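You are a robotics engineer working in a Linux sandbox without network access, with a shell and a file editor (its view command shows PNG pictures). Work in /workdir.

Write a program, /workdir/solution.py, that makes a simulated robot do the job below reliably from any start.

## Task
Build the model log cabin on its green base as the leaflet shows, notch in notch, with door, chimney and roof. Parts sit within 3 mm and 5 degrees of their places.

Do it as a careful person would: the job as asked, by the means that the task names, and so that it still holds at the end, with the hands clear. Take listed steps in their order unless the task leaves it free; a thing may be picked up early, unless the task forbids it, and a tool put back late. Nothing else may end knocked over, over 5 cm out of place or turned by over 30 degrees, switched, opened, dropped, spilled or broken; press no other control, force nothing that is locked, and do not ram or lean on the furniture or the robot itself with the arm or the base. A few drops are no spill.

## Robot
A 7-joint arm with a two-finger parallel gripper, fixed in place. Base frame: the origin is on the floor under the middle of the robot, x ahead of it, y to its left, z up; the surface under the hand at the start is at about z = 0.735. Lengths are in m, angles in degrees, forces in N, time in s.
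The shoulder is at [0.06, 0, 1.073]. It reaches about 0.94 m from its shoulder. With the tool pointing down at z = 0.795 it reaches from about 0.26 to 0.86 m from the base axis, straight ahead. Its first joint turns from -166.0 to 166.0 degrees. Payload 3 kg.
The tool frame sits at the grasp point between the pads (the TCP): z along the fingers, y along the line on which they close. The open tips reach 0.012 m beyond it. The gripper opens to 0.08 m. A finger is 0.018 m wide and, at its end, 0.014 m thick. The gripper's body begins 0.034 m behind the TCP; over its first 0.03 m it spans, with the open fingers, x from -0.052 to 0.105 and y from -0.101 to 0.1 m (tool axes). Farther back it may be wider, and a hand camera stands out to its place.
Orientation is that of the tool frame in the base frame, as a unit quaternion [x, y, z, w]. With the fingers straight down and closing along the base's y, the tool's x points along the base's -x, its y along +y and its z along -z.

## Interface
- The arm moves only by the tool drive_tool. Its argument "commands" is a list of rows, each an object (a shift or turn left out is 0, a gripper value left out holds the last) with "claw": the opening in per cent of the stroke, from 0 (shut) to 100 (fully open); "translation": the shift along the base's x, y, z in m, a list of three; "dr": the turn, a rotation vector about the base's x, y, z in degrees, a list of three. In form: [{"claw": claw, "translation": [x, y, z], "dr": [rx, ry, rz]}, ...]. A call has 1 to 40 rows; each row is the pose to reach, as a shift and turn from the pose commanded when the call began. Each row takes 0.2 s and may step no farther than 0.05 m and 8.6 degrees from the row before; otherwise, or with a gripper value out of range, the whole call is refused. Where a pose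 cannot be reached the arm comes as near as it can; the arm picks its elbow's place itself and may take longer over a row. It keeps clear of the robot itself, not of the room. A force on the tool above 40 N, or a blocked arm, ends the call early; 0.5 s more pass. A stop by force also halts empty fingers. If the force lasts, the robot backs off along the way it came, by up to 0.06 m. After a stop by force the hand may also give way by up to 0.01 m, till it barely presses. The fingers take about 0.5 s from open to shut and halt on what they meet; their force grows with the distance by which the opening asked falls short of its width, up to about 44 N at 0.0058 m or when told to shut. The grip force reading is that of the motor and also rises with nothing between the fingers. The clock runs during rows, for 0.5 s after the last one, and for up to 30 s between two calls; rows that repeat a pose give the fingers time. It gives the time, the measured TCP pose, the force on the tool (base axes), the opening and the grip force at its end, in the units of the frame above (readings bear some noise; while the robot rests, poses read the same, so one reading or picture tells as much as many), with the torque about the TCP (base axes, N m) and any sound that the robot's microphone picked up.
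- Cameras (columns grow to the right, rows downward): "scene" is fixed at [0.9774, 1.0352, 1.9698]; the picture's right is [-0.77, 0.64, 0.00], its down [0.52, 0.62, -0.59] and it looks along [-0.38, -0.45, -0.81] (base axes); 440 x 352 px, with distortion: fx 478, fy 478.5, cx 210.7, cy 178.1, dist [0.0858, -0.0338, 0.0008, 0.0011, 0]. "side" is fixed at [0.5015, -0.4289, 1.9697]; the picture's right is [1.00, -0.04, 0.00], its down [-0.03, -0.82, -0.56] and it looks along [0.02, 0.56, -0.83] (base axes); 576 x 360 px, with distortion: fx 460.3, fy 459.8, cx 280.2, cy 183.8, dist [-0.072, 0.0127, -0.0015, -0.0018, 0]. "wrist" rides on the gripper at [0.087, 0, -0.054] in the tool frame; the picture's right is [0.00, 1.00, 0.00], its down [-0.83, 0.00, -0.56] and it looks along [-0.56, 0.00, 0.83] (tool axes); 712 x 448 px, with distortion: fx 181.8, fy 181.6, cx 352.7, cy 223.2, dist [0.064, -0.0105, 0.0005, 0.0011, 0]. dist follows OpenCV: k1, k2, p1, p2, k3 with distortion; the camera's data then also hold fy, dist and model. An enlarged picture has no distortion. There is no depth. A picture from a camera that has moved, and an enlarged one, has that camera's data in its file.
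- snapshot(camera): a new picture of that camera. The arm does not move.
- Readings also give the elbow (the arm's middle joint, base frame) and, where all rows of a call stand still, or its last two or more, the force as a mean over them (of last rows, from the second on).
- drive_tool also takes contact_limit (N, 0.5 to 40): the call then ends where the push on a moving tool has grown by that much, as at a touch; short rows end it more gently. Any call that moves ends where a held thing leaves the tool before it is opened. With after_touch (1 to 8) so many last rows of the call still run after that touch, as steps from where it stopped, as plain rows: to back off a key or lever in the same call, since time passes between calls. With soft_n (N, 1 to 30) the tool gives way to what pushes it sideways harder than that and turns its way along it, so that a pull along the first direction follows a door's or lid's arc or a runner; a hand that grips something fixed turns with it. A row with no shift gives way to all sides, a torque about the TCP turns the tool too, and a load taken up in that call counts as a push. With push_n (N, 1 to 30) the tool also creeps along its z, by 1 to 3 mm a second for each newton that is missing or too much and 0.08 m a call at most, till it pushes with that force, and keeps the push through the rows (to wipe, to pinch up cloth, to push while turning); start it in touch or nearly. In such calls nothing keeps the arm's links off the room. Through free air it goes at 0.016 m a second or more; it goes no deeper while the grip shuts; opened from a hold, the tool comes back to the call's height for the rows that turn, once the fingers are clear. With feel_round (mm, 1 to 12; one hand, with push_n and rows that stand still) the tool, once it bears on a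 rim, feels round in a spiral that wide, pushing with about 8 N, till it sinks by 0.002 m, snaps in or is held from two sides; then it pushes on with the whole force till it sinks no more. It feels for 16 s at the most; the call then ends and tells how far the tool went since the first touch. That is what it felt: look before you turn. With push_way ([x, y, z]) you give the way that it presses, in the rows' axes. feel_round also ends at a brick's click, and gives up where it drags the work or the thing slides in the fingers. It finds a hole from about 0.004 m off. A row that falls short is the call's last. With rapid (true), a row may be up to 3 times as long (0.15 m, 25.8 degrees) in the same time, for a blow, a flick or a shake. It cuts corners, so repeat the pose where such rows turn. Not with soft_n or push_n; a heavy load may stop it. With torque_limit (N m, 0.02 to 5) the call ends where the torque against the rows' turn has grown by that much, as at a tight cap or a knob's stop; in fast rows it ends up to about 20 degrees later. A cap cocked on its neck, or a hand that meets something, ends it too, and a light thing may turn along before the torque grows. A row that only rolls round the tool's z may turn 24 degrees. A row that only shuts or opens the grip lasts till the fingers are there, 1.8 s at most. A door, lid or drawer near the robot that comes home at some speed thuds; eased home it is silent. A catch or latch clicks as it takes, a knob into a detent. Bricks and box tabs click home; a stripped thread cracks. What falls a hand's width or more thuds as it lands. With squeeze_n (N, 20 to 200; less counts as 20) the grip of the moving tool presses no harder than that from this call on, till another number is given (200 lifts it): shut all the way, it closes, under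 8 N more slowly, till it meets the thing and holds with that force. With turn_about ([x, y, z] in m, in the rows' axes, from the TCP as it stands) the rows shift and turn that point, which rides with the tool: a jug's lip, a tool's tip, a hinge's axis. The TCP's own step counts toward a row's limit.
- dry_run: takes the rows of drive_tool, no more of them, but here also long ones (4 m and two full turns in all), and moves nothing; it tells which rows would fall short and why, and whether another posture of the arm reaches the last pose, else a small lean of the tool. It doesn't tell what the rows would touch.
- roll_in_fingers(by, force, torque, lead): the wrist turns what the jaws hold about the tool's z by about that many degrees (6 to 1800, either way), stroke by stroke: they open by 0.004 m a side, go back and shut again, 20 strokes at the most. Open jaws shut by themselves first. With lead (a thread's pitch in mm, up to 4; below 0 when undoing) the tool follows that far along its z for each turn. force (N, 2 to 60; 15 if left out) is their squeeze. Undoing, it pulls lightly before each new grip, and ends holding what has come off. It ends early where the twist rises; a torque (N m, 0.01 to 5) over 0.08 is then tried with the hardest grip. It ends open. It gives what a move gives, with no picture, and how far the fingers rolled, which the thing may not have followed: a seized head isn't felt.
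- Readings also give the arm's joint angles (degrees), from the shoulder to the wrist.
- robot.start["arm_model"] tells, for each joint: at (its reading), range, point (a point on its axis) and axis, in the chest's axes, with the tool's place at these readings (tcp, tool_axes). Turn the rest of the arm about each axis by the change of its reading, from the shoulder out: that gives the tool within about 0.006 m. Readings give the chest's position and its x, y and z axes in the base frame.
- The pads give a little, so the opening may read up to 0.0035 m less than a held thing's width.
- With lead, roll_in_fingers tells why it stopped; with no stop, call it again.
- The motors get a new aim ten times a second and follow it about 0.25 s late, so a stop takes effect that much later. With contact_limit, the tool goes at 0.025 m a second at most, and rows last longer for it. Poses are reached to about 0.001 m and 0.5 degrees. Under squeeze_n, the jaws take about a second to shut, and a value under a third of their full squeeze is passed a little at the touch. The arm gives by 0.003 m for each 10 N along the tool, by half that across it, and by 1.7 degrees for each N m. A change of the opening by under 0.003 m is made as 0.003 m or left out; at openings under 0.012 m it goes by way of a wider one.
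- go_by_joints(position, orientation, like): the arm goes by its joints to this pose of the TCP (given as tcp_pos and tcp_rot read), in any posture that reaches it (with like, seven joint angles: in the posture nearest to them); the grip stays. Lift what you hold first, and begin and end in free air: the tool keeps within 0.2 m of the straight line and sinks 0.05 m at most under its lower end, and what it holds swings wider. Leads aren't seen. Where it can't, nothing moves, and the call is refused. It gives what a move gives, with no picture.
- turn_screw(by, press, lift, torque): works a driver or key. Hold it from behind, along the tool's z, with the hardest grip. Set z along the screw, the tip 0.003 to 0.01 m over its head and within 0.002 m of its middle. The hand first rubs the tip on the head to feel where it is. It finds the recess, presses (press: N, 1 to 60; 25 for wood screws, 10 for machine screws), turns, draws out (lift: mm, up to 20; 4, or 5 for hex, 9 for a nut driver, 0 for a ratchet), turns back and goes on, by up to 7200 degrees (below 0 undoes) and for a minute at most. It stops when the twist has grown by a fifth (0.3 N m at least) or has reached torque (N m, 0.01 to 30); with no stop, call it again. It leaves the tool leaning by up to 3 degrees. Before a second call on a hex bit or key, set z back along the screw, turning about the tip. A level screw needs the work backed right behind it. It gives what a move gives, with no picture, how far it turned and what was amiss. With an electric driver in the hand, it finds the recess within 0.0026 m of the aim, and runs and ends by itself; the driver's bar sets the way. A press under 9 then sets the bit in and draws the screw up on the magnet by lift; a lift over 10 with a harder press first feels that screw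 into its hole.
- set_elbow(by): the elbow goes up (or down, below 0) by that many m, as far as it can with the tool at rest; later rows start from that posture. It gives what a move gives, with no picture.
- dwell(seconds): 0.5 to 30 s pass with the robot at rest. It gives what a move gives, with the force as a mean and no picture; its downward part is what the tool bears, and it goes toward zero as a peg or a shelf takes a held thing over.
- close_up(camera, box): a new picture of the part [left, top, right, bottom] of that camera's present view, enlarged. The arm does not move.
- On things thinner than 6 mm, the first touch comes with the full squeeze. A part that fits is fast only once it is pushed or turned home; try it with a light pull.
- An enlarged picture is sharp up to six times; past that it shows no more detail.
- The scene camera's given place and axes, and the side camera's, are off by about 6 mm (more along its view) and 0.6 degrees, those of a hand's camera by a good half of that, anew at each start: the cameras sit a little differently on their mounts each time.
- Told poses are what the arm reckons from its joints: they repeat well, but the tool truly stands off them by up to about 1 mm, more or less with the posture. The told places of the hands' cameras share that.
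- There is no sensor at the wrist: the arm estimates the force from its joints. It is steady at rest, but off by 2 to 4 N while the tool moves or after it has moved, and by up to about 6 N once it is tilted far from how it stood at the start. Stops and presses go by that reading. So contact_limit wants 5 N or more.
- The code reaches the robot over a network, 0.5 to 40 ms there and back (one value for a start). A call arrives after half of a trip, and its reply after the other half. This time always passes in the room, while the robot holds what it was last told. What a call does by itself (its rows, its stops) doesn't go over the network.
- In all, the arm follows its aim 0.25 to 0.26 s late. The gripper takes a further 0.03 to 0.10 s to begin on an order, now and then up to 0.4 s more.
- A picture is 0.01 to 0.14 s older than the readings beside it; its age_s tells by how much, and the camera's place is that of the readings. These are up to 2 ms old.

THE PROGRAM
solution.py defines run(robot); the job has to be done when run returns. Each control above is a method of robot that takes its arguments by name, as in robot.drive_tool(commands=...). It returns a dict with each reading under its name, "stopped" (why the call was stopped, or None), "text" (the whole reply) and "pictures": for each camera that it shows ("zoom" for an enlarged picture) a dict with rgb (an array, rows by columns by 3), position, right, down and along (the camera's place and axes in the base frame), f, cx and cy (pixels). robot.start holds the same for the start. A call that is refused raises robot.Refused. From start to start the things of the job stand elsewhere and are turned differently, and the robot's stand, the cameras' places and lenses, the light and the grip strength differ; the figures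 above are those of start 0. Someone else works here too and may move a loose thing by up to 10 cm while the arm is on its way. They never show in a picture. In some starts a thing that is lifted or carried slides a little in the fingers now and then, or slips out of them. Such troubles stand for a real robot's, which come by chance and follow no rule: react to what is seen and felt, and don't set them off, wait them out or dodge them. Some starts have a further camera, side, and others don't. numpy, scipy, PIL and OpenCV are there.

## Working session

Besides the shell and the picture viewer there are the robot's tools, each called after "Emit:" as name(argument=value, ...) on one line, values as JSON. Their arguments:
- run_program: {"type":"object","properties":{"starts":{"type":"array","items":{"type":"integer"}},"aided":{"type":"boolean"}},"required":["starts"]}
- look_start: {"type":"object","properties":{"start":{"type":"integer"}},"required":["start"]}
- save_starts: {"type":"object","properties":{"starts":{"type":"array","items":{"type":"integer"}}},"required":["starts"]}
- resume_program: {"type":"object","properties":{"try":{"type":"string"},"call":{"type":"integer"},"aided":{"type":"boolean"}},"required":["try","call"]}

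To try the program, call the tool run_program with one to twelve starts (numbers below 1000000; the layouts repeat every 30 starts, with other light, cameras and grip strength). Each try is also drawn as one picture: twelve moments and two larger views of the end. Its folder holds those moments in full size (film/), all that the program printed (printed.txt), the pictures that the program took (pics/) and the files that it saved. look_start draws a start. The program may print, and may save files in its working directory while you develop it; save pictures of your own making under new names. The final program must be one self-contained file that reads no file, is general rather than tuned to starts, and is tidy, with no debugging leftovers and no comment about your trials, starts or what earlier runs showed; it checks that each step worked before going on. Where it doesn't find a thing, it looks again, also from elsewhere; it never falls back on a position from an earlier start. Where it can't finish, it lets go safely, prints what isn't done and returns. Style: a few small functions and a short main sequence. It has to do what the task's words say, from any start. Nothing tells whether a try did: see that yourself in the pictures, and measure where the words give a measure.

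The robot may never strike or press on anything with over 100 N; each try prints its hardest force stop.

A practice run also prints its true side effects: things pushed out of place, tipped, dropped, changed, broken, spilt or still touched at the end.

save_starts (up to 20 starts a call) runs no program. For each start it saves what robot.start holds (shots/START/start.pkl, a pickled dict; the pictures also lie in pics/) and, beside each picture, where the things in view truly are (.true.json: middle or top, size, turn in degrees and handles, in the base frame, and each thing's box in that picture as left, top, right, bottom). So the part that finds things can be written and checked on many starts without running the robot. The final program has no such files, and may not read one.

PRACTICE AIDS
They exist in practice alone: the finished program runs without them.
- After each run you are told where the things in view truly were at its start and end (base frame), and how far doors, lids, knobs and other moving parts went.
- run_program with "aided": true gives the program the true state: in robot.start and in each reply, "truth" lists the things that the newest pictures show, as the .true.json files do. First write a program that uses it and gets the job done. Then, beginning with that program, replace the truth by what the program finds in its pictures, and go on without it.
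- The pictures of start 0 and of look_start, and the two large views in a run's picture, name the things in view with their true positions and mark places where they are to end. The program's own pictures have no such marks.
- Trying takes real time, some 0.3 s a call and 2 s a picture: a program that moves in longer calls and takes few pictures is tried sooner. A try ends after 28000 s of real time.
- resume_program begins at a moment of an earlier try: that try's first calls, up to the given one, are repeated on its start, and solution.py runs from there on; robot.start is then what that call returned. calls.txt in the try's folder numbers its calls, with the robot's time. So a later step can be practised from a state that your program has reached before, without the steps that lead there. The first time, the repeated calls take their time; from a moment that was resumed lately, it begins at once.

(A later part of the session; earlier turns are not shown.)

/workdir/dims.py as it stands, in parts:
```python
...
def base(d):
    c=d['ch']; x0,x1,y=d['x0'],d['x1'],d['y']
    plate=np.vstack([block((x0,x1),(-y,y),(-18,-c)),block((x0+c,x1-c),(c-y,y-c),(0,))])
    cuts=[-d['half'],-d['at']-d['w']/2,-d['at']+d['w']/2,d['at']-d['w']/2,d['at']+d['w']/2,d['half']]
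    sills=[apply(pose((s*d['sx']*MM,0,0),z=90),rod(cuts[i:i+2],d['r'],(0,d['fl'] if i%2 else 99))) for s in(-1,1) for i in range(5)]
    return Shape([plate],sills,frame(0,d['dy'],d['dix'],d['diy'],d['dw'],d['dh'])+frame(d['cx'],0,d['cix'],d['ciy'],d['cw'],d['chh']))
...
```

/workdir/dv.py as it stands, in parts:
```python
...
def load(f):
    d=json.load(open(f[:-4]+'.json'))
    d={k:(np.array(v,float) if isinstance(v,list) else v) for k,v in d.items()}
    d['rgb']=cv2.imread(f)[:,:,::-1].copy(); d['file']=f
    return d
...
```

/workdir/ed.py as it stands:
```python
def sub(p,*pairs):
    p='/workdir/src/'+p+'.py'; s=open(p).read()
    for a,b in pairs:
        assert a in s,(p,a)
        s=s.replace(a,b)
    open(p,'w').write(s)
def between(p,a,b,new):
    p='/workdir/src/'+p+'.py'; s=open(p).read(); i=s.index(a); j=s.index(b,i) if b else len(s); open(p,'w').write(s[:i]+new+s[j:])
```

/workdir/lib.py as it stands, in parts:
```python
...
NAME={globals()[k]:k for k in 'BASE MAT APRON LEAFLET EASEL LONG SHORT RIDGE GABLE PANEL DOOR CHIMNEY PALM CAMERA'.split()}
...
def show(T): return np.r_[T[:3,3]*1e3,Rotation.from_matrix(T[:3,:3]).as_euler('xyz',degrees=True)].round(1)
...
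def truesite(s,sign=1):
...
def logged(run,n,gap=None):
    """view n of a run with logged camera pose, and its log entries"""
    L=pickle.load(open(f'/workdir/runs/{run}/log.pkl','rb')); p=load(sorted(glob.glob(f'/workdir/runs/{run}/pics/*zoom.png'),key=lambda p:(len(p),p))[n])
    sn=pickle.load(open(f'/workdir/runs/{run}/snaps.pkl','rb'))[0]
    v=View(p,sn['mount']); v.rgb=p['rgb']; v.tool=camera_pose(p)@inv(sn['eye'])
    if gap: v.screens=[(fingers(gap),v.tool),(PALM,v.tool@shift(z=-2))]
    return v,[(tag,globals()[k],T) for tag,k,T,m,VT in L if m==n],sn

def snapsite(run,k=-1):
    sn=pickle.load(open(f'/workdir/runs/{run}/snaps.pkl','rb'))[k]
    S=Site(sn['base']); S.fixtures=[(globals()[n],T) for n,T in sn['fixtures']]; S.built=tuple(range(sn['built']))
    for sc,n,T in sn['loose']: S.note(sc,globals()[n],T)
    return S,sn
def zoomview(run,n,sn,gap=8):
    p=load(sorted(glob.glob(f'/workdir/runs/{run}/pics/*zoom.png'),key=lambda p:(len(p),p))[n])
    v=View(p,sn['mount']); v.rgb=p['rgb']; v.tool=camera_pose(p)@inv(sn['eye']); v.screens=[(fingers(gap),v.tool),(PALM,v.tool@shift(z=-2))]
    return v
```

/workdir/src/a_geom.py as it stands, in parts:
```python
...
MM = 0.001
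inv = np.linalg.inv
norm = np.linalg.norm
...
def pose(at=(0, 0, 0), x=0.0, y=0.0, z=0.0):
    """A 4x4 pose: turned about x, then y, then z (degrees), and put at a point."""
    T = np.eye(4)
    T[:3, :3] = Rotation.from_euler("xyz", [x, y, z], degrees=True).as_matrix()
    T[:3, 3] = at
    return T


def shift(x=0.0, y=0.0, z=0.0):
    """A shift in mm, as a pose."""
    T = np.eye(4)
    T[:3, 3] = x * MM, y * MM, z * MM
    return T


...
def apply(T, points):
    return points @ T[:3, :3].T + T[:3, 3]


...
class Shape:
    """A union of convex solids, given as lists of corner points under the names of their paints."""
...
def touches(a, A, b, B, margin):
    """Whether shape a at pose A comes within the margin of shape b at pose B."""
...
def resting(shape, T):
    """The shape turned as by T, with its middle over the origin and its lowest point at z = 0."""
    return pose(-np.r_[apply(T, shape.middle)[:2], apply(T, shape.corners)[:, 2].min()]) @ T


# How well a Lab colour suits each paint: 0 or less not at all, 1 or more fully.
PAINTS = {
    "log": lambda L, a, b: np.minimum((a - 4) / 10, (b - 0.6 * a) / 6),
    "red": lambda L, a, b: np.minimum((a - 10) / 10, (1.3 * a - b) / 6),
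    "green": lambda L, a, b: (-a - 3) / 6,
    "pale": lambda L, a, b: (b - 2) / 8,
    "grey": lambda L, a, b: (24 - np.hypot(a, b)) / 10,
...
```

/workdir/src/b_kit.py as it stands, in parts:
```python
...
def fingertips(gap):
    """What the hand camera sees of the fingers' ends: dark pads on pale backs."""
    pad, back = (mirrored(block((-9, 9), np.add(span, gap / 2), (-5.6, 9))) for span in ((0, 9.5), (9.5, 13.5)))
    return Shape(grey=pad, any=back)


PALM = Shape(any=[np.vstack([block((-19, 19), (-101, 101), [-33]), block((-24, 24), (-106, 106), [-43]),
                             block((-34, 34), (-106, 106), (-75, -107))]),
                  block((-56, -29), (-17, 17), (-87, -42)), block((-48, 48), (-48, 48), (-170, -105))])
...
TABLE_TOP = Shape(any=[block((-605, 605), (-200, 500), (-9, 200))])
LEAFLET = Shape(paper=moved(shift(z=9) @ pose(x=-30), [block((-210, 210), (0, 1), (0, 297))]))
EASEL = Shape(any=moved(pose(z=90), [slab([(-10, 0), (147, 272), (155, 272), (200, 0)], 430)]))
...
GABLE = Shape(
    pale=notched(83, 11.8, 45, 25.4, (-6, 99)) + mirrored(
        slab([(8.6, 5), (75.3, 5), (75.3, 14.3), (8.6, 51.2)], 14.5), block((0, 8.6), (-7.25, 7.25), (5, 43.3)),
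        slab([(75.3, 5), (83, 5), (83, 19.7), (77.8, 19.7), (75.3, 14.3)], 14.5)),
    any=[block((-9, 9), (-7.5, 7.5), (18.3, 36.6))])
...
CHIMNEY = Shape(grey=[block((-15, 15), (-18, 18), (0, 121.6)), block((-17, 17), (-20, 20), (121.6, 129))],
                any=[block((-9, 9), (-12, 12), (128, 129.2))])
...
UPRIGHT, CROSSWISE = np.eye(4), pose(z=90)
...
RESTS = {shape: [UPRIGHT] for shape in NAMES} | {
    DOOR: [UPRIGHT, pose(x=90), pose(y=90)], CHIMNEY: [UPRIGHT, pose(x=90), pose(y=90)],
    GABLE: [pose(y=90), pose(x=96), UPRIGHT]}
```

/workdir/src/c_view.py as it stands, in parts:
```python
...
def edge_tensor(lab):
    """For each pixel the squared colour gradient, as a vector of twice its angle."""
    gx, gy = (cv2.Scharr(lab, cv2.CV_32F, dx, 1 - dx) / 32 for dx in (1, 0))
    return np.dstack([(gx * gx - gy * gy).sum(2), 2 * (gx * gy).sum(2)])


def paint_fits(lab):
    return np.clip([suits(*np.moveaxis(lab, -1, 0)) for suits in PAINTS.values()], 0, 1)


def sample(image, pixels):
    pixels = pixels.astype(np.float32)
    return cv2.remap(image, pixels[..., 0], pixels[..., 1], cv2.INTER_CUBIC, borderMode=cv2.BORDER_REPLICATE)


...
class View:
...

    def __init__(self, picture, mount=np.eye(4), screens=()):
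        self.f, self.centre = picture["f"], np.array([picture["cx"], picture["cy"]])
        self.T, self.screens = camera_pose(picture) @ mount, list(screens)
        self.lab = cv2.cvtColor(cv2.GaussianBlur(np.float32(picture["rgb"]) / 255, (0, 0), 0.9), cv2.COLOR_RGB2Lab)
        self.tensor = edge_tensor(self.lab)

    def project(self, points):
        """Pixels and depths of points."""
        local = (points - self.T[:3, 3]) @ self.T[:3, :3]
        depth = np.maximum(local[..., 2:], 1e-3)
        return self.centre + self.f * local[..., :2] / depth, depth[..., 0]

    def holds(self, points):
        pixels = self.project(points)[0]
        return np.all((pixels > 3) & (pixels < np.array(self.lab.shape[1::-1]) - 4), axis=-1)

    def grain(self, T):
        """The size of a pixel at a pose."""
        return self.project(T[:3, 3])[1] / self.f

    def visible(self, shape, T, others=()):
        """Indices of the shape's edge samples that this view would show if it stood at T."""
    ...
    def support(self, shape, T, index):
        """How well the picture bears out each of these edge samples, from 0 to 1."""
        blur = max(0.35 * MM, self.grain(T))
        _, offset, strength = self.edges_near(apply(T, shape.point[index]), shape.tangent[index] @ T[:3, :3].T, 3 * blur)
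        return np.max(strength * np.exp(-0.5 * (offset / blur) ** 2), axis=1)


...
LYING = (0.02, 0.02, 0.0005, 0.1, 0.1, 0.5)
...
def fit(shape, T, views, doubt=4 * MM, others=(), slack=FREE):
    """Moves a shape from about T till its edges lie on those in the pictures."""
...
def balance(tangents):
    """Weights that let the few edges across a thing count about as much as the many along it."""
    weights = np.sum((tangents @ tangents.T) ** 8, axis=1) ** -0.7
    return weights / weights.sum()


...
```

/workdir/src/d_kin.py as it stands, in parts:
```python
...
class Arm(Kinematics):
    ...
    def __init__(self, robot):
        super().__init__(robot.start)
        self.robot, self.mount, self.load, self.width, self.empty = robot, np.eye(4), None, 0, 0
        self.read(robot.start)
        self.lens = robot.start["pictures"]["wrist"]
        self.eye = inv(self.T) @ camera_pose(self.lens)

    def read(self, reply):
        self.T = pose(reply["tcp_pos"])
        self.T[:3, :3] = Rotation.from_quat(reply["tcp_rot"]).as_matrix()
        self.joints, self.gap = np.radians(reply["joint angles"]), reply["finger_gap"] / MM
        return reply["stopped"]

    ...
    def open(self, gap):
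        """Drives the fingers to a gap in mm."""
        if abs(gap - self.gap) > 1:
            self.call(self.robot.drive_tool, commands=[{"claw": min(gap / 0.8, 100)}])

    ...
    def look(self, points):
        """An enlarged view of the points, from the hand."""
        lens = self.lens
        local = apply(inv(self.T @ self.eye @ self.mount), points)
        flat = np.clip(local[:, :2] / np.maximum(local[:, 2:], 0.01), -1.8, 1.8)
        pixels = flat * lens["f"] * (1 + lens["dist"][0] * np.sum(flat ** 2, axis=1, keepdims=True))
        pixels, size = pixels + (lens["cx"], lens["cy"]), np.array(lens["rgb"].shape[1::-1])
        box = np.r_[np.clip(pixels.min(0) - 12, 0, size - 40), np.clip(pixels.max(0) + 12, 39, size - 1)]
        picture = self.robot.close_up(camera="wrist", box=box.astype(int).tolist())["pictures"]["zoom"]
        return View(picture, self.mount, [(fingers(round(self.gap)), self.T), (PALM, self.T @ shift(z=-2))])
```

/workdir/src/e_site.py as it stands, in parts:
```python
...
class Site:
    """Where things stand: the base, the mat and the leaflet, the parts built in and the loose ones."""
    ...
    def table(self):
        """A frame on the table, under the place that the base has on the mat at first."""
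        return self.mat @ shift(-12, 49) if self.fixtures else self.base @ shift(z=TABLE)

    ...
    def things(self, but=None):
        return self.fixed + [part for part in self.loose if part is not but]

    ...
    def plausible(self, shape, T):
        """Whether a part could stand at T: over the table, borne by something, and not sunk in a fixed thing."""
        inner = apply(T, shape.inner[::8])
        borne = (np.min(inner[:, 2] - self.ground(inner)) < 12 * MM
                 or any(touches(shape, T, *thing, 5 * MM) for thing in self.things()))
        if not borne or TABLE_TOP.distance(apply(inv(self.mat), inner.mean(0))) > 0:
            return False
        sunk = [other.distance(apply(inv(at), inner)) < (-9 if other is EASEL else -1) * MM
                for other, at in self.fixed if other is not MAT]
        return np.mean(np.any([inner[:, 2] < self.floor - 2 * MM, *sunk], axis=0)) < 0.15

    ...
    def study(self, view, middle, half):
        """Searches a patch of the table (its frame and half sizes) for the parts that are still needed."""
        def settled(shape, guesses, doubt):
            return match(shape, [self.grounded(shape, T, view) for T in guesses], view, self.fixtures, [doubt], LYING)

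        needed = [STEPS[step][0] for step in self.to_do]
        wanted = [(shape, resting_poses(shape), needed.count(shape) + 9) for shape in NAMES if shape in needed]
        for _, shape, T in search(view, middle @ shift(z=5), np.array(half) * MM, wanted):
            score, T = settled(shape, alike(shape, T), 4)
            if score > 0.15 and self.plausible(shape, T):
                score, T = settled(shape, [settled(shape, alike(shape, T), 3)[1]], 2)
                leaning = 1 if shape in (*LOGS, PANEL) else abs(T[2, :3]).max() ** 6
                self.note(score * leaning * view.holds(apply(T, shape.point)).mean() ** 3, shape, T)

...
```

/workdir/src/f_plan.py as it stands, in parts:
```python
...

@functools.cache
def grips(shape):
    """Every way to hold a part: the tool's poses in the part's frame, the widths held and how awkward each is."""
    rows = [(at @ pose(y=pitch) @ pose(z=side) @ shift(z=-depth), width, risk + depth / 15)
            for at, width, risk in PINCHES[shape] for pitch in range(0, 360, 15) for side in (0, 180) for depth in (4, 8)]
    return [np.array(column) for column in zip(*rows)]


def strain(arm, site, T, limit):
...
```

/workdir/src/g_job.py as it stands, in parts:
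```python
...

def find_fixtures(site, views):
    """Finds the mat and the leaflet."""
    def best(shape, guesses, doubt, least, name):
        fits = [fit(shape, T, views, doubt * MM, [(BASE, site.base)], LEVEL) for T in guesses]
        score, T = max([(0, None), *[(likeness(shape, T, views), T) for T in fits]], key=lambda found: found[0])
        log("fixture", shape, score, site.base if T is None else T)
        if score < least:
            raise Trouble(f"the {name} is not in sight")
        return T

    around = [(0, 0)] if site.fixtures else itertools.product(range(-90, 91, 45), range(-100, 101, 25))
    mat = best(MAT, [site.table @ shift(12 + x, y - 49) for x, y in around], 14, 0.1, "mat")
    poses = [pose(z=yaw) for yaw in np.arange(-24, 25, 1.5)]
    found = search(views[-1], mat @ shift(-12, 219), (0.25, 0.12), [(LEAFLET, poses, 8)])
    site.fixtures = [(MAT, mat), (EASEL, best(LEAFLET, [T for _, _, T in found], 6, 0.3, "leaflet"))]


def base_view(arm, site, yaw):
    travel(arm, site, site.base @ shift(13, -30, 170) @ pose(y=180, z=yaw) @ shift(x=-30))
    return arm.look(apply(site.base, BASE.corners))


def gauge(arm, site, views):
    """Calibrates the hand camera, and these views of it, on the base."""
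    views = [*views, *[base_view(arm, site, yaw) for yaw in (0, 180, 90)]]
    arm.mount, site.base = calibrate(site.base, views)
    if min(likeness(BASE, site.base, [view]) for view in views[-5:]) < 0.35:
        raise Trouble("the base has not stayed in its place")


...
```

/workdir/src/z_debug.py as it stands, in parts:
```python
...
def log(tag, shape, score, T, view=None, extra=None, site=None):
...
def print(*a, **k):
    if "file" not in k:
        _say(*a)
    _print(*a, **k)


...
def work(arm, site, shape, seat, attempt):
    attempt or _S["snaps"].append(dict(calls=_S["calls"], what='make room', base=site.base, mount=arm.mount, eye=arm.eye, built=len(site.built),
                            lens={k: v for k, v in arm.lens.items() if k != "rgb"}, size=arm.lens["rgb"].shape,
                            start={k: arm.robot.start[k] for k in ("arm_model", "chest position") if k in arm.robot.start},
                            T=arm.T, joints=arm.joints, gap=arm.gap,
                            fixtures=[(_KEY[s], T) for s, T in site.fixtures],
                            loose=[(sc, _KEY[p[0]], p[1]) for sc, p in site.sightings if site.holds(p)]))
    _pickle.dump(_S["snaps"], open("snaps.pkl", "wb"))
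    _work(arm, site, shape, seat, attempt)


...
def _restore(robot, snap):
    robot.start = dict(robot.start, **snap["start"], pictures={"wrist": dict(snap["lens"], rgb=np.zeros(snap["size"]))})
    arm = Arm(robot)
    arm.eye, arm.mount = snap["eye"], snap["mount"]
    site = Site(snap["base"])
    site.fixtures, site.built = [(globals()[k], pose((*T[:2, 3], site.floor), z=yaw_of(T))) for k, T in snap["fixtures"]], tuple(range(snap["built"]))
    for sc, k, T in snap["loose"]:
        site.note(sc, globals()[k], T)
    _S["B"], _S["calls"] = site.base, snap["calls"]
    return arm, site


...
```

View /workdir/tmp/f.png

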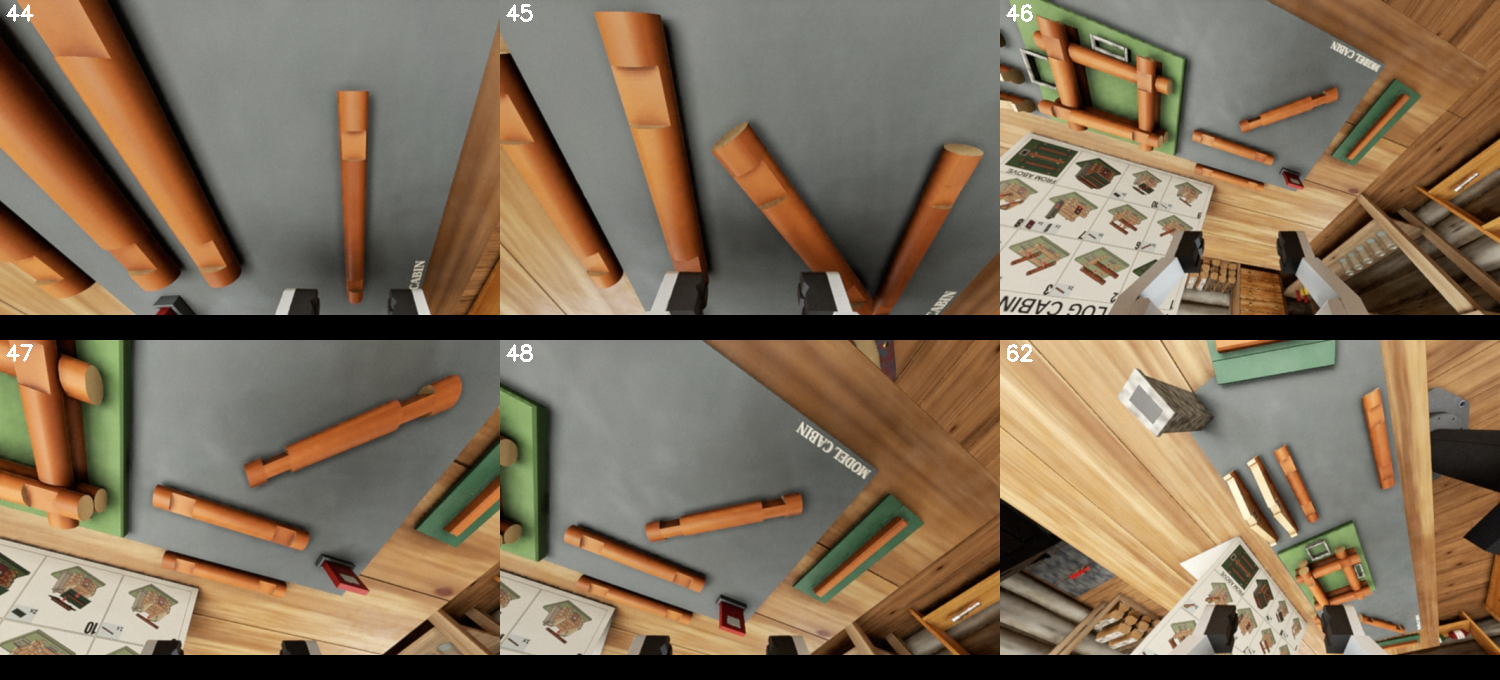

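```bash
cd /workdir
cat > t72.py <<'E'
exec(open('lib.py').read())
D={}
for run in sorted(os.listdir('runs')):
    if run[:3] not in ('046','047','048','050','040'): continue
    L=pickle.load(open(f'runs/{run}/log.pkl','rb')); files=sorted(glob.glob(f'runs/{run}/pics/*zoom.png'),key=lambda p:(len(p),p))
    try: S,sn=snapsite(run,0)
    except Exception as e: continue
    ok={int(l.split('pic')[-1]) for l in open(f'runs/{run}/log.txt') if (' seated ' in l or ' sight ' in l) and float(l.split('[')[0].split()[-1])>0.42}
    out=collections.defaultdict(list); cnt=collections.Counter()
    for tag,k,T,n,VT in L:
        if tag in('sight','seated') and n in ok and cnt[k,tag]<2:
            cnt[k,tag]+=1; sh=globals()[k]; v=zoomview(run,n,sn,36); p=load(files[n])['rgb']
            i=v.visible(sh,T); px=v.project(apply(T,sh.point[i]+0.4*(sh.inner-sh.point)[i]))[0]; c=sample(np.float32(p),px[None])[0]
            for j,name in enumerate(PAINTS):
                if (sh.paint[i]==j).any(): out[k+':'+name].append(c[sh.paint[i]==j])
    for n in range(2,8):
        v=zoomview(run,n,sn,80); p=load(files[n])['rgb']; P=apply(S.mat,np.random.default_rng(0).uniform([-.43,-.14,.009],[.43,.14,.009],(600,3)))
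        P=P[v.holds(P)]
        if len(P): out['mat'].append(sample(np.float32(p),v.project(P)[0][None])[0])
    D[run]={k:np.vstack(x) for k,x in out.items()}
pickle.dump(D,open('tmp/paints.pkl','wb'))
E
time python t72.py; cat > t73.py <<'E'
exec(open('lib.py').read())
D=pickle.load(open('tmp/paints.pkl','rb'))
lab=lambda c: cv2.cvtColor(np.float32(c)[None].clip(0,255)/255,cv2.COLOR_RGB2Lab)[0]
rows=[]
for run,d in D.items():
    f=[paint_fits(lab(d[k]))[list(PAINTS).index(k.split(':')[1])].mean() if k in d else np.nan for k in ('LONG:log','SHORT:log','GABLE:pale','GABLE:log','PANEL:green','DOOR:red','CHIMNEY:grey')]
    rows.append((f[0],run,np.median(d['mat'],0).round().astype(int).tolist(),np.median(d['LONG:log'],0).round().astype(int).tolist(),np.round(f,2).tolist()))
rows.sort()
for r in rows[:12]+rows[-6:]: print(*r[1:])
print(np.nanmedian([r[4] for r in rows],0))
E
python t73.py
```

```text
050_start204 [84, 101, 92] [130, 90, 54] [0.71, 0.83, nan, nan, nan, nan, nan]
050_start210 [221, 215, 187] [244, 153, 89] [0.76, 0.88, nan, nan, nan, nan, nan]
040_start50 [189, 182, 154] [205, 121, 65] [0.9, 0.96, 0.93, 0.85, nan, 0.77, 0.65]
040_start51 [146, 149, 133] [202, 141, 88] [0.9200000166893005, 0.9100000262260437, 0.9599999785423279, 0.8799999952316284, 0.9599999785423279, 0.7699999809265137, 1.0]
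040_start45 [113, 105, 84] [184, 115, 72] [0.9200000166893005, 0.8799999952316284, 0.9800000190734863, 0.7699999809265137, 0.949999988079071, 0.7799999713897705, 1.0]
047_start86 [121, 123, 105] [171, 111, 68] [0.9200000166893005, 0.8600000143051147, 0.949999988079071, 0.8100000023841858, 0.9700000286102295, 0.7699999809265137, 1.0]
048_start123 [175, 180, 161] [173, 99, 52] [0.9300000071525574, 0.9300000071525574, 0.8799999952316284, 0.8500000238418579, 0.9599999785423279, 0.7699999809265137, 1.0]
048_start122 [166, 160, 138] [183, 109, 61] [0.94, 0.96, 0.99, 0.87, nan, 0.77, 0.9]
046_start46 [154, 150, 125] [191, 122, 69] [0.9399999976158142, 0.949999988079071, 0.9800000190734863, 0.8600000143051147, 0.9800000190734863, 0.7699999809265137, 0.9900000095367432]
046_start66 [112, 112, 98] [146, 89, 49] [0.94, 0.92, 1.0, 0.66, nan, 0.76, 1.0]
048_start148 [141, 146, 135] [147, 85, 46] [0.949999988079071, 0.9300000071525574, 0.9800000190734863, 0.8299999833106995, 0.9700000286102295, 0.7599999904632568, 1.0]
040_start37 [148, 148, 127] [170, 105, 59] [0.949999988079071, 0.9599999785423279, 1.0, 0.8700000047683716, 0.9599999785423279, 0.7599999904632568, 1.0]
050_start202 [139, 117, 87] [160, 78, 36] [1.0, 0.9900000095367432, 1.0, 0.9399999976158142, 0.9399999976158142, 0.7599999904632568, 0.5799999833106995]
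047_start84 [140, 137, 115] [155, 84, 42] [1.0, 0.949999988079071, 1.0, 0.9599999785423279, 0.9700000286102295, 0.7599999904632568, 1.0]
040_start42 [137, 131, 105] [157, 86, 42] [1.0, 0.9700000286102295, 1.0, 0.8899999856948853, 0.9399999976158142, 0.7300000190734863, 0.9900000095367432]
048_start137 [142, 134, 109] [144, 72, 34] [1.0, 0.9599999785423279, 1.0, 0.9100000262260437, 0.9399999976158142, 0.7599999904632568, 1.0]
047_start88 [146, 138, 117] [151, 76, 35] [1.0, 0.9700000286102295, 0.9700000286102295, 0.8299999833106995, 0.9700000286102295, 0.7599999904632568, 0.9800000190734863]
040_start30 [109, 96, 73] [158, 82, 42] [1.0, 0.9800000190734863, 1.0, 0.9200000166893005, 0.9100000262260437, 0.7699999809265137, 0.9300000071525574]
[0.98000001 0.95       1.         0.85000002 0.95999998 0.75999999 1.        ]
real	1m13.831s
user	1m0.984s
sys	0m4.210s
```

```bash
cd /workdir && cat > t74.py <<'E'
exec(open('lib.py').read())
D=pickle.load(open('tmp/paints.pkl','rb')); rows=[]
for run,d in D.items():
    S,sn=snapsite(run,0); files=sorted(glob.glob(f'runs/{run}/pics/*zoom.png'),key=lambda p:(len(p),p))
    v=zoomview(run,1,sn,80); p=np.float32(load(files[1])['rgb'])
    P=apply(S.base,np.random.default_rng(0).uniform([-.1,-.09,0],[.13,.09,0],(300,3)))
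    if v.holds(P).mean()<.9: print('skip',run); continue
    g=np.median(sample(p,v.project(P)[0][None])[0],0)
    P=apply(S.mat,np.random.default_rng(0).uniform([-.43,-.14,.009],[.43,.14,.009],(900,3))); P=P[v.holds(P)]
    m=np.median(sample(p,v.project(P)[0][None])[0],0)
    d['green']=g; d['m']=m
    rows.append([np.log(x[[0,2]]/x[1]) for x in (np.median(d['LONG:log'],0),np.median(d['SHORT:log'],0),g,m,np.median(d['mat'],0))])
R=np.array(rows); print('mean',np.exp(R.mean(0)).round(2).tolist()); print('raw sd',R[:,0].std(0),R[:,1].std(0))
for k,n in ((2,'green'),(3,'mat1'),(4,'mat6')):
    print(n,(R[:,0]-R[:,k]).std(0).round(3),(R[:,1]-R[:,k]).std(0).round(3),abs(R[:,0]-R[:,k]-(R[:,0]-R[:,k]).mean(0)).max(0).round(2), [np.polyfit(R[:,k,c],R[:,0,c],1)[0].round(2) for c in (0,1)])
print(np.percentile([d['green'] for d in D.values() if 'green' in d],[0,10,50,90,100],axis=0).round())
pickle.dump(D,open('tmp/paints.pkl','wb'))
E
python t74.py
```

```text
mean [[1.7400000095367432, 0.5400000214576721], [1.7400000095367432, 0.550000011920929], [0.8799999952316284, 0.6600000262260437], [1.0299999713897705, 0.8500000238418579], [1.0299999713897705, 0.8399999737739563]]
raw sd [0.07103592 0.07238171] [0.05887366 0.06560408]
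green [0.071 0.069] [0.055 0.062] [0.19 0.17] [np.float64(0.51), np.float64(0.57)]
mat1 [0.061 0.075] [0.04  0.067] [0.14 0.25] [np.float64(0.77), np.float64(0.43)]
mat6 [0.062 0.07 ] [0.042 0.061] [0.15 0.22] [np.float64(0.72), np.float64(0.58)]
[[100. 119.  68.]
 [131. 150.  95.]
 [150. 170. 109.]
 [188. 210. 142.]
 [247. 254. 199.]]
```

```bash
cd /workdir && cat > t75.py <<'E'
exec(open('lib.py').read())
def parts(shape,T,view,others=()):
    index=view.visible(shape,T,others); edges=balance(shape.tangent[index])@view.support(shape,T,index)
    inset=np.clip(view.grain(T)/MM,0.4,1)*(shape.inner-shape.point)[index]
    lab=sample(view.lab,view.project(apply(T,shape.point[index]+inset))[0][None])[0]
    return len(index),round(float(edges),2),round(float(paint_fits(lab)[shape.paint[index],np.arange(len(index))].mean()),2),np.percentile(lab,[15,50,85],axis=0).round().astype(int).T.tolist()
for run,ns in (('050_start204',(83,84,127,132)),('050_start210',(104,108)),('050_start211',(20,22))):
    for n in ns:
        v,items,sn=logged(run,n,23)
        for tag,sh,T in items: print(run[-3:],n,tag,NAME[sh],parts(sh,T,v))
for run in ('050_start204','050_start206','050_start210','050_start211'):
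    S,sn=snapsite(run,0)
    for n in (4,5):
        v=zoomview(run,n,sn,80)
        for y in (30,80):
            T=S.base@shift(252,y,-6.2); T=fit(GABLE,T,[v],2*MM,(),LYING); print(run[-3:],n,y,show(inv(S.base)@T)[:3],parts(GABLE,T,v),parts(GABLE,T,v,[(GABLE,S.base@shift(252,110-y,-6.2))])[:3])
E
python t75.py
```

```text
204 83 load SHORT (295, 0.78, 0.48, [[20, 38, 52], [1, 9, 15], [9, 19, 26]])
204 84 base BASE (1518, 0.47, 0.68, [[12, 36, 55], [-20, -1, 11], [-2, 14, 23]])
204 84 shows SHORT (299, 0.67, 0.59, [[13, 41, 53], [6, 11, 13], [15, 21, 29]])
204 84 load SHORT (298, 0.74, 0.5, [[20, 31, 46], [3, 10, 12], [12, 19, 24]])
204 127 load SHORT (297, 0.78, 0.46, [[17, 35, 51], [1, 8, 14], [9, 18, 25]])
204 132 load SHORT (275, 0.66, 0.39, [[25, 37, 55], [-3, 7, 12], [8, 18, 23]])
210 104 base BASE (1696, 0.54, 0.78, [[66, 91, 98], [-16, -2, 8], [3, 25, 39]])
210 104 shows LONG (323, 0.56, 0.38, [[56, 89, 94], [-8, 2, 30], [33, 42, 47]])
210 108 base BASE (511, 0.39, 0.53, [[70, 88, 98], [-15, -3, 27], [25, 45, 53]])
210 108 load LONG (159, 0.75, 0.65, [[60, 78, 90], [0, 17, 37], [28, 48, 55]])
211 20 load LONG (296, 0.82, 0.93, [[25, 43, 54], [12, 20, 25], [18, 32, 39]])
211 22 base BASE (1300, 0.73, 0.97, [[29, 50, 73], [-20, -1, 23], [5, 25, 37]])
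211 22 seated LONG (344, 0.79, 0.99, [[33, 47, 65], [16, 22, 26], [30, 35, 41]])
204 4 30 [253.4  29.1  -6.1] (403, 0.69, 0.73, [[9, 63, 76], [-7, -5, 7], [6, 9, 14]]) (403, 0.69, 0.73)
204 4 80 [253.3  78.3  -6.1] (403, 0.66, 0.79, [[12, 58, 76], [-7, -5, 5], [7, 10, 14]]) (399, 0.66, 0.8)
204 5 30 [252.5  30.2  -6.2] (402, 0.78, 0.86, [[14, 73, 86], [-8, -6, 12], [7, 13, 18]]) (402, 0.78, 0.86)
204 5 80 [252.5  79.5  -6.2] (404, 0.74, 0.82, [[5, 62, 84], [-8, -5, 6], [5, 12, 15]]) (404, 0.74, 0.82)
206 4 30 [257.7  34.9  -5.9] (375, 0.11, 0.46, [[34, 53, 61], [1, 1, 2], [5, 6, 6]]) (375, 0.11, 0.46)
206 4 80 [253.1  80.3  -6.1] (404, 0.66, 1.0, [[28, 70, 87], [3, 5, 23], [19, 23, 28]]) (404, 0.66, 1.0)
206 5 30 [252.8  46.4  -3.6] (419, 0.14, 0.4, [[39, 52, 57], [1, 1, 1], [5, 6, 6]]) (419, 0.14, 0.4)
206 5 80 [252.2  81.   -6.2] (404, 0.72, 1.0, [[23, 69, 85], [3, 5, 22], [18, 23, 28]]) (404, 0.72, 1.0)
210 4 30 [252.7  30.2  -6.2] (402, 0.64, 0.68, [[39, 94, 99], [-1, 0, 26], [1, 10, 31]]) (402, 0.64, 0.68)
210 4 80 [253.2  78.1  -6.1] (403, 0.51, 0.71, [[34, 91, 100], [-1, 1, 19], [2, 13, 23]]) (398, 0.52, 0.71)
210 5 30 [252.4  30.7  -6.1] (402, 0.65, 0.59, [[43, 97, 100], [-1, 0, 30], [0, 9, 38]]) (402, 0.65, 0.59)
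210 5 80 [252.2  80.1  -6.1] (403, 0.59, 0.66, [[29, 93, 100], [-1, 0, 24], [0, 13, 29]]) (403, 0.59, 0.66)
211 4 30 [252.8  29.6  -6.1] (401, 0.76, 1.0, [[20, 77, 89], [-1, 1, 14], [16, 20, 23]]) (401, 0.76, 1.0)
211 4 80 [252.6  79.3  -6.1] (404, 0.68, 0.96, [[13, 71, 88], [-1, 2, 12], [14, 18, 24]]) (404, 0.68, 0.96)
211 5 30 [252.1  29.9  -6.2] (402, 0.82, 1.0, [[28, 83, 96], [-2, 0, 20], [16, 22, 28]]) (402, 0.82, 1.0)
211 5 80 [251.9  80.6  -6.2] (404, 0.76, 1.0, [[20, 73, 95], [-3, 1, 17], [15, 21, 27]]) (404, 0.76, 1.0)
```

```bash
cd /workdir && cat > bench.py <<'E'
# bench.py TAG PART: survey benchmark on saved runs (found / missed / phantoms after study)
exec(open('lib.py').read())
cv2.setNumThreads(1)
runs=[r for r in sorted(os.listdir('runs')) if r[:3] in ('046','048','050') and r[-3:] not in('203','205')]
if len(sys.argv)>3: runs=[r for r in runs if r.split('start')[1] in sys.argv[3:]]
for run in runs[int(sys.argv[2])::2] if sys.argv[2]!='all' else runs:
    s=int(run.split('start')[1]); S0,sn=snapsite(run,0); TS=truesite(s); S=Site(S0.base); S.fixtures=S0.fixtures
    views=[zoomview(run,n,sn,80) for n in range(2,8)]
    if 'white_balance' in globals():
        t=white_balance(S,views)
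        for v in views: v.develop(t)
    P=[(S.table@shift(x,row),half) for x,wide in ((-340,280),(350,280),(0,170)) for row,half in ((-110,(wide,145)),(120,(280,150)))]
    t0=time.time()
    for v,(m,h) in list(zip(views,P))[:-1]: S.study(v,m,h)
    real=[];ph=[];left=list(TS.loose)
    for sc,p in sorted(S.sightings,key=lambda x:-x[0]):
        if not S.holds(p) or p[0] is CHIMNEY: continue
        hit=[q for q in left if q[0] is p[0] and norm((q[1]-p[1])[:2,3])<.012 and (p[0] is not GABLE or p[1][2,2]>.9)]
        if hit: real.append(sc); left=[q for q in left if q is not hit[0]]
        else: ph.append((NAME[p[0]],round(sc,2),show(inv(S.base)@p[1])[:3].round().astype(int).tolist()))
    print(s,len(real),'min %.2f med %.2f'%(min(real),np.median(real)),'MISS' if left else '',[(NAME[q[0]],show(inv(S.base)@q[1])[:2].round().astype(int).tolist()) for q in left] or '',ph or '','' if S.parts(CHIMNEY) else 'nochim','%.0fs'%(time.time()-t0),flush=True)
E
export OMP_NUM_THREADS=1 OPENBLAS_NUM_THREADS=1; (python bench.py a 0 > tmp/b0.txt &  python bench.py a 1 > tmp/b1.txt; wait); cat tmp/b0.txt tmp/b1.txt | sed 's/np.float64//g' | cut -c1-190
```

```text
43 15 min 0.53 med 0.60 MISS [('GABLE', [252, 31])] [('GABLE', (0.26), [-50, -40, 83])]  29s
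46 14 min 0.51 med 0.62 MISS [('GABLE', [252, 30]), ('GABLE', [252, 80])] [('GABLE', (0.34), [252, 78, -6]), ('GABLE', (0.25), [-50, -26, 87])]  27s
50 13 min 0.38 med 0.55 MISS [('LONG', [-278, -224]), ('GABLE', [251, 30]), ('GABLE', [252, 80])] [('GABLE', (0.4), [-353, -201, 65]), ('GABLE', (0.36), [252, 78, -7]), ('LONG', (0.32), [-26
62 14 min 0.43 med 0.55 MISS [('GABLE', [252, 30]), ('GABLE', [252, 80])] [('GABLE', (0.21), [-61, -66, 83]), ('GABLE', (0.21), [-52, -42, 86])]  22s
64 14 min 0.47 med 0.60 MISS [('GABLE', [252, 30]), ('GABLE', [252, 80])] [('GABLE', (0.2), [-44, -24, 84]), ('GABLE', (0.19), [66, -72, 84])]  23s
66 15 min 0.43 med 0.54 MISS [('GABLE', [253, 80])] [('GABLE', (0.24), [-49, -40, 84])]  21s
121 14 min 0.43 med 0.58 MISS [('GABLE', [253, 28]), ('GABLE', [253, 79])] [('GABLE', (0.23), [159, -206, 59]), ('GABLE', (0.22), [-47, -19, 85])]  25s
123 14 min 0.44 med 0.53 MISS [('GABLE', [252, 30]), ('GABLE', [252, 80])] [('GABLE', (0.31), [46, -25, 84]), ('GABLE', (0.3), [253, 78, -5])]  25s
127 14 min 0.50 med 0.60 MISS [('GABLE', [253, 30]), ('GABLE', [252, 80])] [('GABLE', (0.24), [-57, -39, 84]), ('GABLE', (0.23), [-62, -68, 84])]  27s
134 15 min 0.56 med 0.63 MISS [('LONG', [-425, 171])] [('LONG', (0.29), [-524, 38, -6])]  28s
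140 14 min 0.46 med 0.60 MISS [('GABLE', [251, 30]), ('GABLE', [252, 80])] [('GABLE', (0.28), [46, -25, 84]), ('GABLE', (0.25), [-50, -42, 86])]  26s
148 14 min 0.34 med 0.54 MISS [('GABLE', [250, 30]), ('GABLE', [251, 81])] [('GABLE', (0.28), [-50, -40, 84]), ('GABLE', (0.25), [46, -25, 84])]  26s
200 14 min 0.39 med 0.59 MISS [('LONG', [-228, -120]), ('GABLE', [253, 80])] [('GABLE', (0.54), [-237, -119, -5]), ('LONG', (0.23), [-415, -209, -11])]  25s
202 15 min 0.44 med 0.55 MISS [('LONG', [-332, 204])] [('LONG', (0.32), [-516, 37, -2])]  29s
206 14 min 0.44 med 0.57 MISS [('LONG', [-389, 192]), ('GABLE', [253, 79])] [('GABLE', (0.33), [-124, -131, 64]), ('LONG', (0.24), [-374, 192, -10])]  28s
208 14 min 0.46 med 0.56 MISS [('GABLE', [252, 30]), ('GABLE', [253, 80])] [('GABLE', (0.23), [-50, -18, 88]), ('GABLE', (0.18), [-85, 180, 58])]  27s
210 6 min 0.25 med 0.32 MISS [('LONG', [-228, -170]), ('LONG', [-228, -121]), ('SHORT', [251, -169]), ('LONG', [-229, -70]), ('SHORT', [252, -70]), ('SHORT', [251, -20]), ('LONG', [-395, 134
44 16 min 0.43 med 0.62     29s
48 15 min 0.57 med 0.60 MISS [('GABLE', [252, 79])] [('GABLE', (0.28), [46, -24, 84])]  26s
61 14 min 0.52 med 0.60 MISS [('GABLE', [252, 29]), ('GABLE', [252, 80])] [('GABLE', (0.28), [-50, -8, 87]), ('GABLE', (0.25), [149, -206, 58])]  26s
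63 15 min 0.47 med 0.60 MISS [('GABLE', [252, 80])] [('GABLE', (0.28), [28, -206, 64])]  22s
65 14 min 0.37 med 0.53 MISS [('GABLE', [252, 29]), ('GABLE', [252, 79])] [('GABLE', (0.28), [253, 78, -6]), ('GABLE', (0.23), [-57, -44, 84])]  23s
68 14 min 0.51 med 0.58 MISS [('GABLE', [252, 30]), ('GABLE', [252, 79])] [('GABLE', (0.28), [253, 79, -6]), ('GABLE', (0.25), [-50, -24, 84])]  23s
122 14 min 0.45 med 0.56 MISS [('GABLE', [253, 30]), ('GABLE', [252, 80])] [('GABLE', (0.26), [46, -24, 84]), ('GABLE', (0.22), [-360, -205, 55])]  24s
124 15 min 0.36 med 0.56 MISS [('GABLE', [252, 30])] [('GABLE', (0.22), [-54, -42, 86])]  25s
130 16 min 0.39 med 0.61     26s
137 14 min 0.45 med 0.61 MISS [('GABLE', [252, 30]), ('GABLE', [252, 80])] [('GABLE', (0.34), [-50, -26, 84]), ('GABLE', (0.3), [46, -25, 84])]  29s
145 14 min 0.46 med 0.59 MISS [('GABLE', [252, 31]), ('GABLE', [251, 81])] [('GABLE', (0.31), [131, -207, 58]), ('GABLE', (0.26), [-49, -39, 84])]  28s
149 16 min 0.47 med 0.61     30s
201 14 min 0.46 med 0.57 MISS [('GABLE', [252, 30]), ('GABLE', [252, 80])] [('GABLE', (0.32), [253, 78, -6]), ('GABLE', (0.3), [47, -24, 84])]  27s
204 14 min 0.27 med 0.45 MISS [('LONG', [-228, -120]), ('GABLE', [252, 80])] [('GABLE', (0.35), [-245, -119, -4])]  22s
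207 14 min 0.43 med 0.57 MISS [('GABLE', [253, 29]), ('GABLE', [253, 79])] [('GABLE', (0.29), [252, 78, -6]), ('GABLE', (0.26), [46, -24, 84])]  26s
209 15 min 0.33 med 0.55 MISS [('GABLE', [287, 72])] [('GABLE', (0.26), [-50, -40, 84])]  26s
211 14 min 0.51 med 0.60 MISS [('GABLE', [252, 30]), ('GABLE', [251, 81])] [('GABLE', (0.27), [46, -25, 84]), ('GABLE', (0.25), [-49, -24, 84])]  27s
```

```bash
cd /workdir && cat > t76.py <<'E'
exec(open('lib.py').read())
D=pickle.load(open('tmp/paints.pkl','rb'))
lab=lambda c: cv2.cvtColor(np.float32(c)[None].clip(0,255)/255,cv2.COLOR_RGB2Lab)[0]
for k in ('LONG:log','RIDGE:log','GABLE:pale','GABLE:log','PANEL:green','PANEL:log','DOOR:red','CHIMNEY:grey','mat'):
    X=[]
    for run,d in D.items():
        t=np.array([1.03,1,.84])/np.median(d['mat'],0); t/=t.min()
        if k in d: X.append(lab(d[k]*t)[::3])
    X=np.vstack(X); g=66/(np.clip(X[:,0],20,50)+16); a,b=X[:,1]*g,X[:,2]*g
    print(k,[np.percentile(x,[5,20,50,80,95]).round().astype(int).tolist() for x in (X[:,0],a,b,np.degrees(np.arctan2(b,a)))])
# table
for run in ('050_start204','050_start210','050_start211','050_start202','048_start123'):
    S,sn=snapsite(run,0); v=zoomview(run,5,sn,80); p=np.float32(load(sorted(glob.glob(f'runs/{run}/pics/*zoom.png'))[5])['rgb'])
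    P=apply(S.table,np.random.default_rng(0).uniform([.3,.15,0],[.6,.35,0],(300,3))); t=np.array([1.03,1,.84])/np.median(D[run]['mat'],0); t/=t.min()
    X=lab(sample(p,v.project(P)[0][None])[0]*t); print(run,t.round(2),[np.percentile(x,[5,50,95]).round().astype(int).tolist() for x in X.T])
E
python t76.py
```

```text
LONG:log [[22, 32, 48, 64, 77], [13, 20, 27, 33, 37], [29, 35, 41, 46, 49], [51, 53, 55, 62, 69]]
RIDGE:log [[21, 30, 45, 61, 73], [15, 22, 29, 34, 38], [29, 36, 42, 46, 49], [50, 52, 54, 60, 67]]
GABLE:pale [[28, 52, 74, 91, 99], [-4, 0, 4, 11, 29], [13, 22, 28, 34, 42], [54, 71, 81, 89, 109]]
GABLE:log [[11, 24, 40, 57, 79], [4, 17, 30, 35, 38], [21, 31, 41, 46, 48], [45, 51, 54, 62, 81]]
PANEL:green [[21, 36, 50, 63, 76], [-24, -21, -19, -15, -10], [5, 10, 13, 16, 19], [132, 142, 145, 149, 157]]
PANEL:log [[25, 38, 54, 69, 81], [12, 21, 28, 33, 38], [27, 37, 43, 48, 52], [51, 53, 56, 62, 70]]
DOOR:red [[6, 12, 23, 41, 53], [-1, 3, 47, 56, 62], [2, 12, 28, 38, 46], [23, 30, 33, 39, 98]]
CHIMNEY:grey [[14, 26, 44, 64, 81], [-1, 0, 2, 4, 6], [3, 6, 10, 15, 19], [65, 72, 79, 87, 99]]
mat [[21, 42, 58, 70, 84], [-21, -4, -1, 16, 30], [0, 2, 9, 33, 44], [-91, 58, 107, 127, 147]]
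050_start204 [1.34 1.08 1.  ] [[58, 72, 84], [10, 15, 18], [29, 33, 37]]
050_start210 [1.04 1.03 1.  ] [[98, 99, 100], [-10, -4, 0], [0, 11, 32]]
050_start211 [1.02 1.   1.  ] [[64, 77, 86], [4, 7, 12], [28, 31, 36]]
050_start202 [1.   1.15 1.3 ] [[58, 71, 83], [3, 8, 14], [27, 30, 35]]
048_start123 [1.13 1.07 1.  ] [[79, 93, 99], [-8, -2, 10], [9, 33, 39]]
```

```bash
cd /workdir && cat > e5.py <<'E'
from ed import *
between('a_geom','# How well a Lab colour',None,'''# How well the a and b of a Lab colour suit each paint: 0 or less not at all, 1 or more fully.
PAINTS = {
    "log": lambda a, b: np.minimum((a - 5) / 10, (b - 0.6 * a) / 6),
    "red": lambda a, b: np.minimum((a - 10) / 10, (1.3 * a - b) / 6),
    "green": lambda a, b: (-a - 3) / 6,
    "pale": lambda a, b: np.minimum((b - 2) / 8, (0.62 * b - a + 3) / 6),
    "grey": lambda a, b: (28 - np.hypot(a, b)) / 10,
    "any": lambda a, b: np.ones_like(a),
}
''')
sub('b_kit',('Shape(paper=','Shape(grey='))
sub('c_view',('cv2.Scharr(lab, cv2','cv2.Scharr(lab[..., :3], cv2'),
('''    return np.clip([suits(*np.moveaxis(lab, -1, 0)) for suits in PAINTS.values()], 0, 1)
''','''    """How well colours suit each paint, however deep the shade. Where the picture is burnt out, any paint may be."""
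    light, a, b, glare = np.moveaxis(lab, -1, 0)
    gain = 66 / (np.clip(light, 20, 50) + 16)
    return np.clip([suits(gain * a, gain * b) for suits in PAINTS.values()], 0.8 * glare.clip(0, 1), 1)
'''),
('''mount=np.eye(4), screens=()):''','''mount=np.eye(4), screens=(), tint=1):'''),
('''        self.lab = cv2.cvtColor(cv2.GaussianBlur(np.float32(picture["rgb"]) / 255, (0, 0), 0.9), cv2.COLOR_RGB2Lab)
        self.tensor = edge_tensor(self.lab)
''','''        self.raw = cv2.GaussianBlur(np.float32(picture["rgb"]) / 255, (0, 0), 0.9)
        self.develop(tint)

    def develop(self, tint):
        """Works out the Lab colours, with the glare as a fourth value, and the edges."""
        lab = cv2.cvtColor(np.float32(self.raw * tint).clip(0, 1), cv2.COLOR_RGB2Lab)
        self.lab = np.dstack([lab, np.clip((self.raw.max(2) - 0.93) / 0.04, 0, 1)])
        self.tensor = edge_tensor(self.lab)
'''))
sub('d_kin',('''self.robot, self.mount, self.load, self.width, self.empty = robot, np.eye(4), None, 0, 0
''','''self.robot, self.mount, self.tint = robot, np.eye(4), 1
        self.load, self.width, self.empty = None, 0, 0
'''),('(PALM, self.T @ shift(z=-2))])','(PALM, self.T @ shift(z=-2))], self.tint)'))
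between('e_site','@functools.cache\ndef resting_poses','@functools.cache\ndef leaning_poses','''@functools.cache
def resting_poses(shape):
    """For each way to rest, the poses on the table in all directions."""
    return [[resting(shape, pose(z=angle) @ rest) for angle in range(0, 180 if rest is UPRIGHT else 360, 4)]
            for rest in RESTS[shape]]


''')
sub('e_site',('''        wanted = [(shape, resting_poses(shape), needed.count(shape) + 9) for shape in NAMES if shape in needed]
''','''        wanted = [(shape, poses, needed.count(shape) + (8 if poses[0][2, 2] > 0.9 else 3))
                  for shape in NAMES if shape in needed for poses in resting_poses(shape)]
'''),
('''any(touches(shape, T, *thing, 5 * MM) for thing in self.things()))''','''any(touches(shape, T, *thing, 5 * MM) for thing in self.things() if thing[0] is not EASEL))'''))
sub('g_job',('def base_view(','''def white_balance(site, views):
    """The gains for red, green and blue that give the mat its usual grey."""
    points = apply(site.mat, np.random.default_rng(0).uniform((-0.43, -0.14, 0.009), (0.43, 0.14, 0.009), (600, 3)))
    colours = np.vstack([sample(view.raw, view.project(points)[0][None])[0, view.holds(points)] for view in views])
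    gains = (1.03, 1, 0.84) / np.median(colours, axis=0)
    return gains / gains.min()


def base_view('''),
('''    find_fixtures(site, views)
    gauge(arm, site, views)
''','''    find_fixtures(site, views)
    arm.tint = white_balance(site, views)
    for view in views:
        view.develop(arm.tint)
    gauge(arm, site, views)
'''))
sub('z_debug',('mount=arm.mount, eye','mount=arm.mount, tint=arm.tint, eye'),('arm.eye, arm.mount = snap["eye"], snap["mount"]','arm.eye, arm.mount, arm.tint = snap["eye"], snap["mount"], snap.get("tint", 1)'))
E
python e5.py; sed -i "s/v=View(p,sn\['mount'\])/v=View(p,sn['mount'],tint=sn.get('tint',1))/" lib.py
sed -i 's/round(sc,2)/round(float(sc),2)/' bench.py
cat > bench.sh <<'E'
export OMP_NUM_THREADS=1 OPENBLAS_NUM_THREADS=1; python bench.py a 0 "$@" > tmp/b0.txt 2>&1 &  python bench.py a 1 "$@" > tmp/b1.txt 2>&1; wait; cat tmp/b0.txt tmp/b1.txt | tr -d "'(),"| cut -c1-190
E
sh bench.sh
```

```text
Still running in the background as job /tmp/bash_jobs.1000/c8f1ab2c8ff5 (pid 18338).
```

```bash
cat /tmp/bash_jobs.1000/c8f1ab2c8ff5/stdout /tmp/bash_jobs.1000/c8f1ab2c8ff5/stderr
```

```text
43 16 min 0.51 med 0.61     36s
46 15 min 0.49 med 0.63 MISS [LONG [-287 -226]] [LONG 0.38 [-269 -228 -12]]  32s
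50 15 min 0.47 med 0.57 MISS [LONG [-278 -224]] [LONG 0.34 [-415 -203 -8]]  36s
62 16 min 0.43 med 0.56     34s
64 16 min 0.49 med 0.62     35s
66 16 min 0.45 med 0.56     31s
121 16 min 0.48 med 0.58     31s
123 16 min 0.47 med 0.59     34s
127 16 min 0.51 med 0.62     34s
134 15 min 0.55 med 0.63 MISS [LONG [-425 171]] [LONG 0.27 [-439 -173 -10]]  34s
140 16 min 0.50 med 0.61     32s
148 16 min 0.38 med 0.57     33s
200 16 min 0.42 med 0.58     33s
202 16 min 0.30 med 0.56     33s
206 15 min 0.36 med 0.57 MISS [LONG [-389 192]] [LONG 0.26 [-332 -209 -6]]  33s
208 16 min 0.49 med 0.56     35s
210 14 min 0.41 med 0.50 MISS [LONG [-228 -121] GABLE [251 80]] [GABLE 0.5 [-236 -119 -5] LONG 0.31 [-589 -177 -12]]  39s
44 16 min 0.53 med 0.63     36s
48 16 min 0.57 med 0.61     31s
61 16 min 0.45 med 0.60     34s
63 16 min 0.47 med 0.59     31s
65 16 min 0.37 med 0.54     32s
68 16 min 0.52 med 0.59     35s
122 16 min 0.45 med 0.56     30s
124 16 min 0.38 med 0.56     28s
130 16 min 0.43 med 0.62     32s
137 16 min 0.46 med 0.61     34s
145 16 min 0.43 med 0.59     33s
149 16 min 0.46 med 0.60     34s
201 16 min 0.47 med 0.59     35s
204 16 min 0.54 med 0.60     34s
207 16 min 0.46 med 0.57     32s
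209 16 min 0.41 med 0.57     34s
211 16 min 0.55 med 0.62     35s
```

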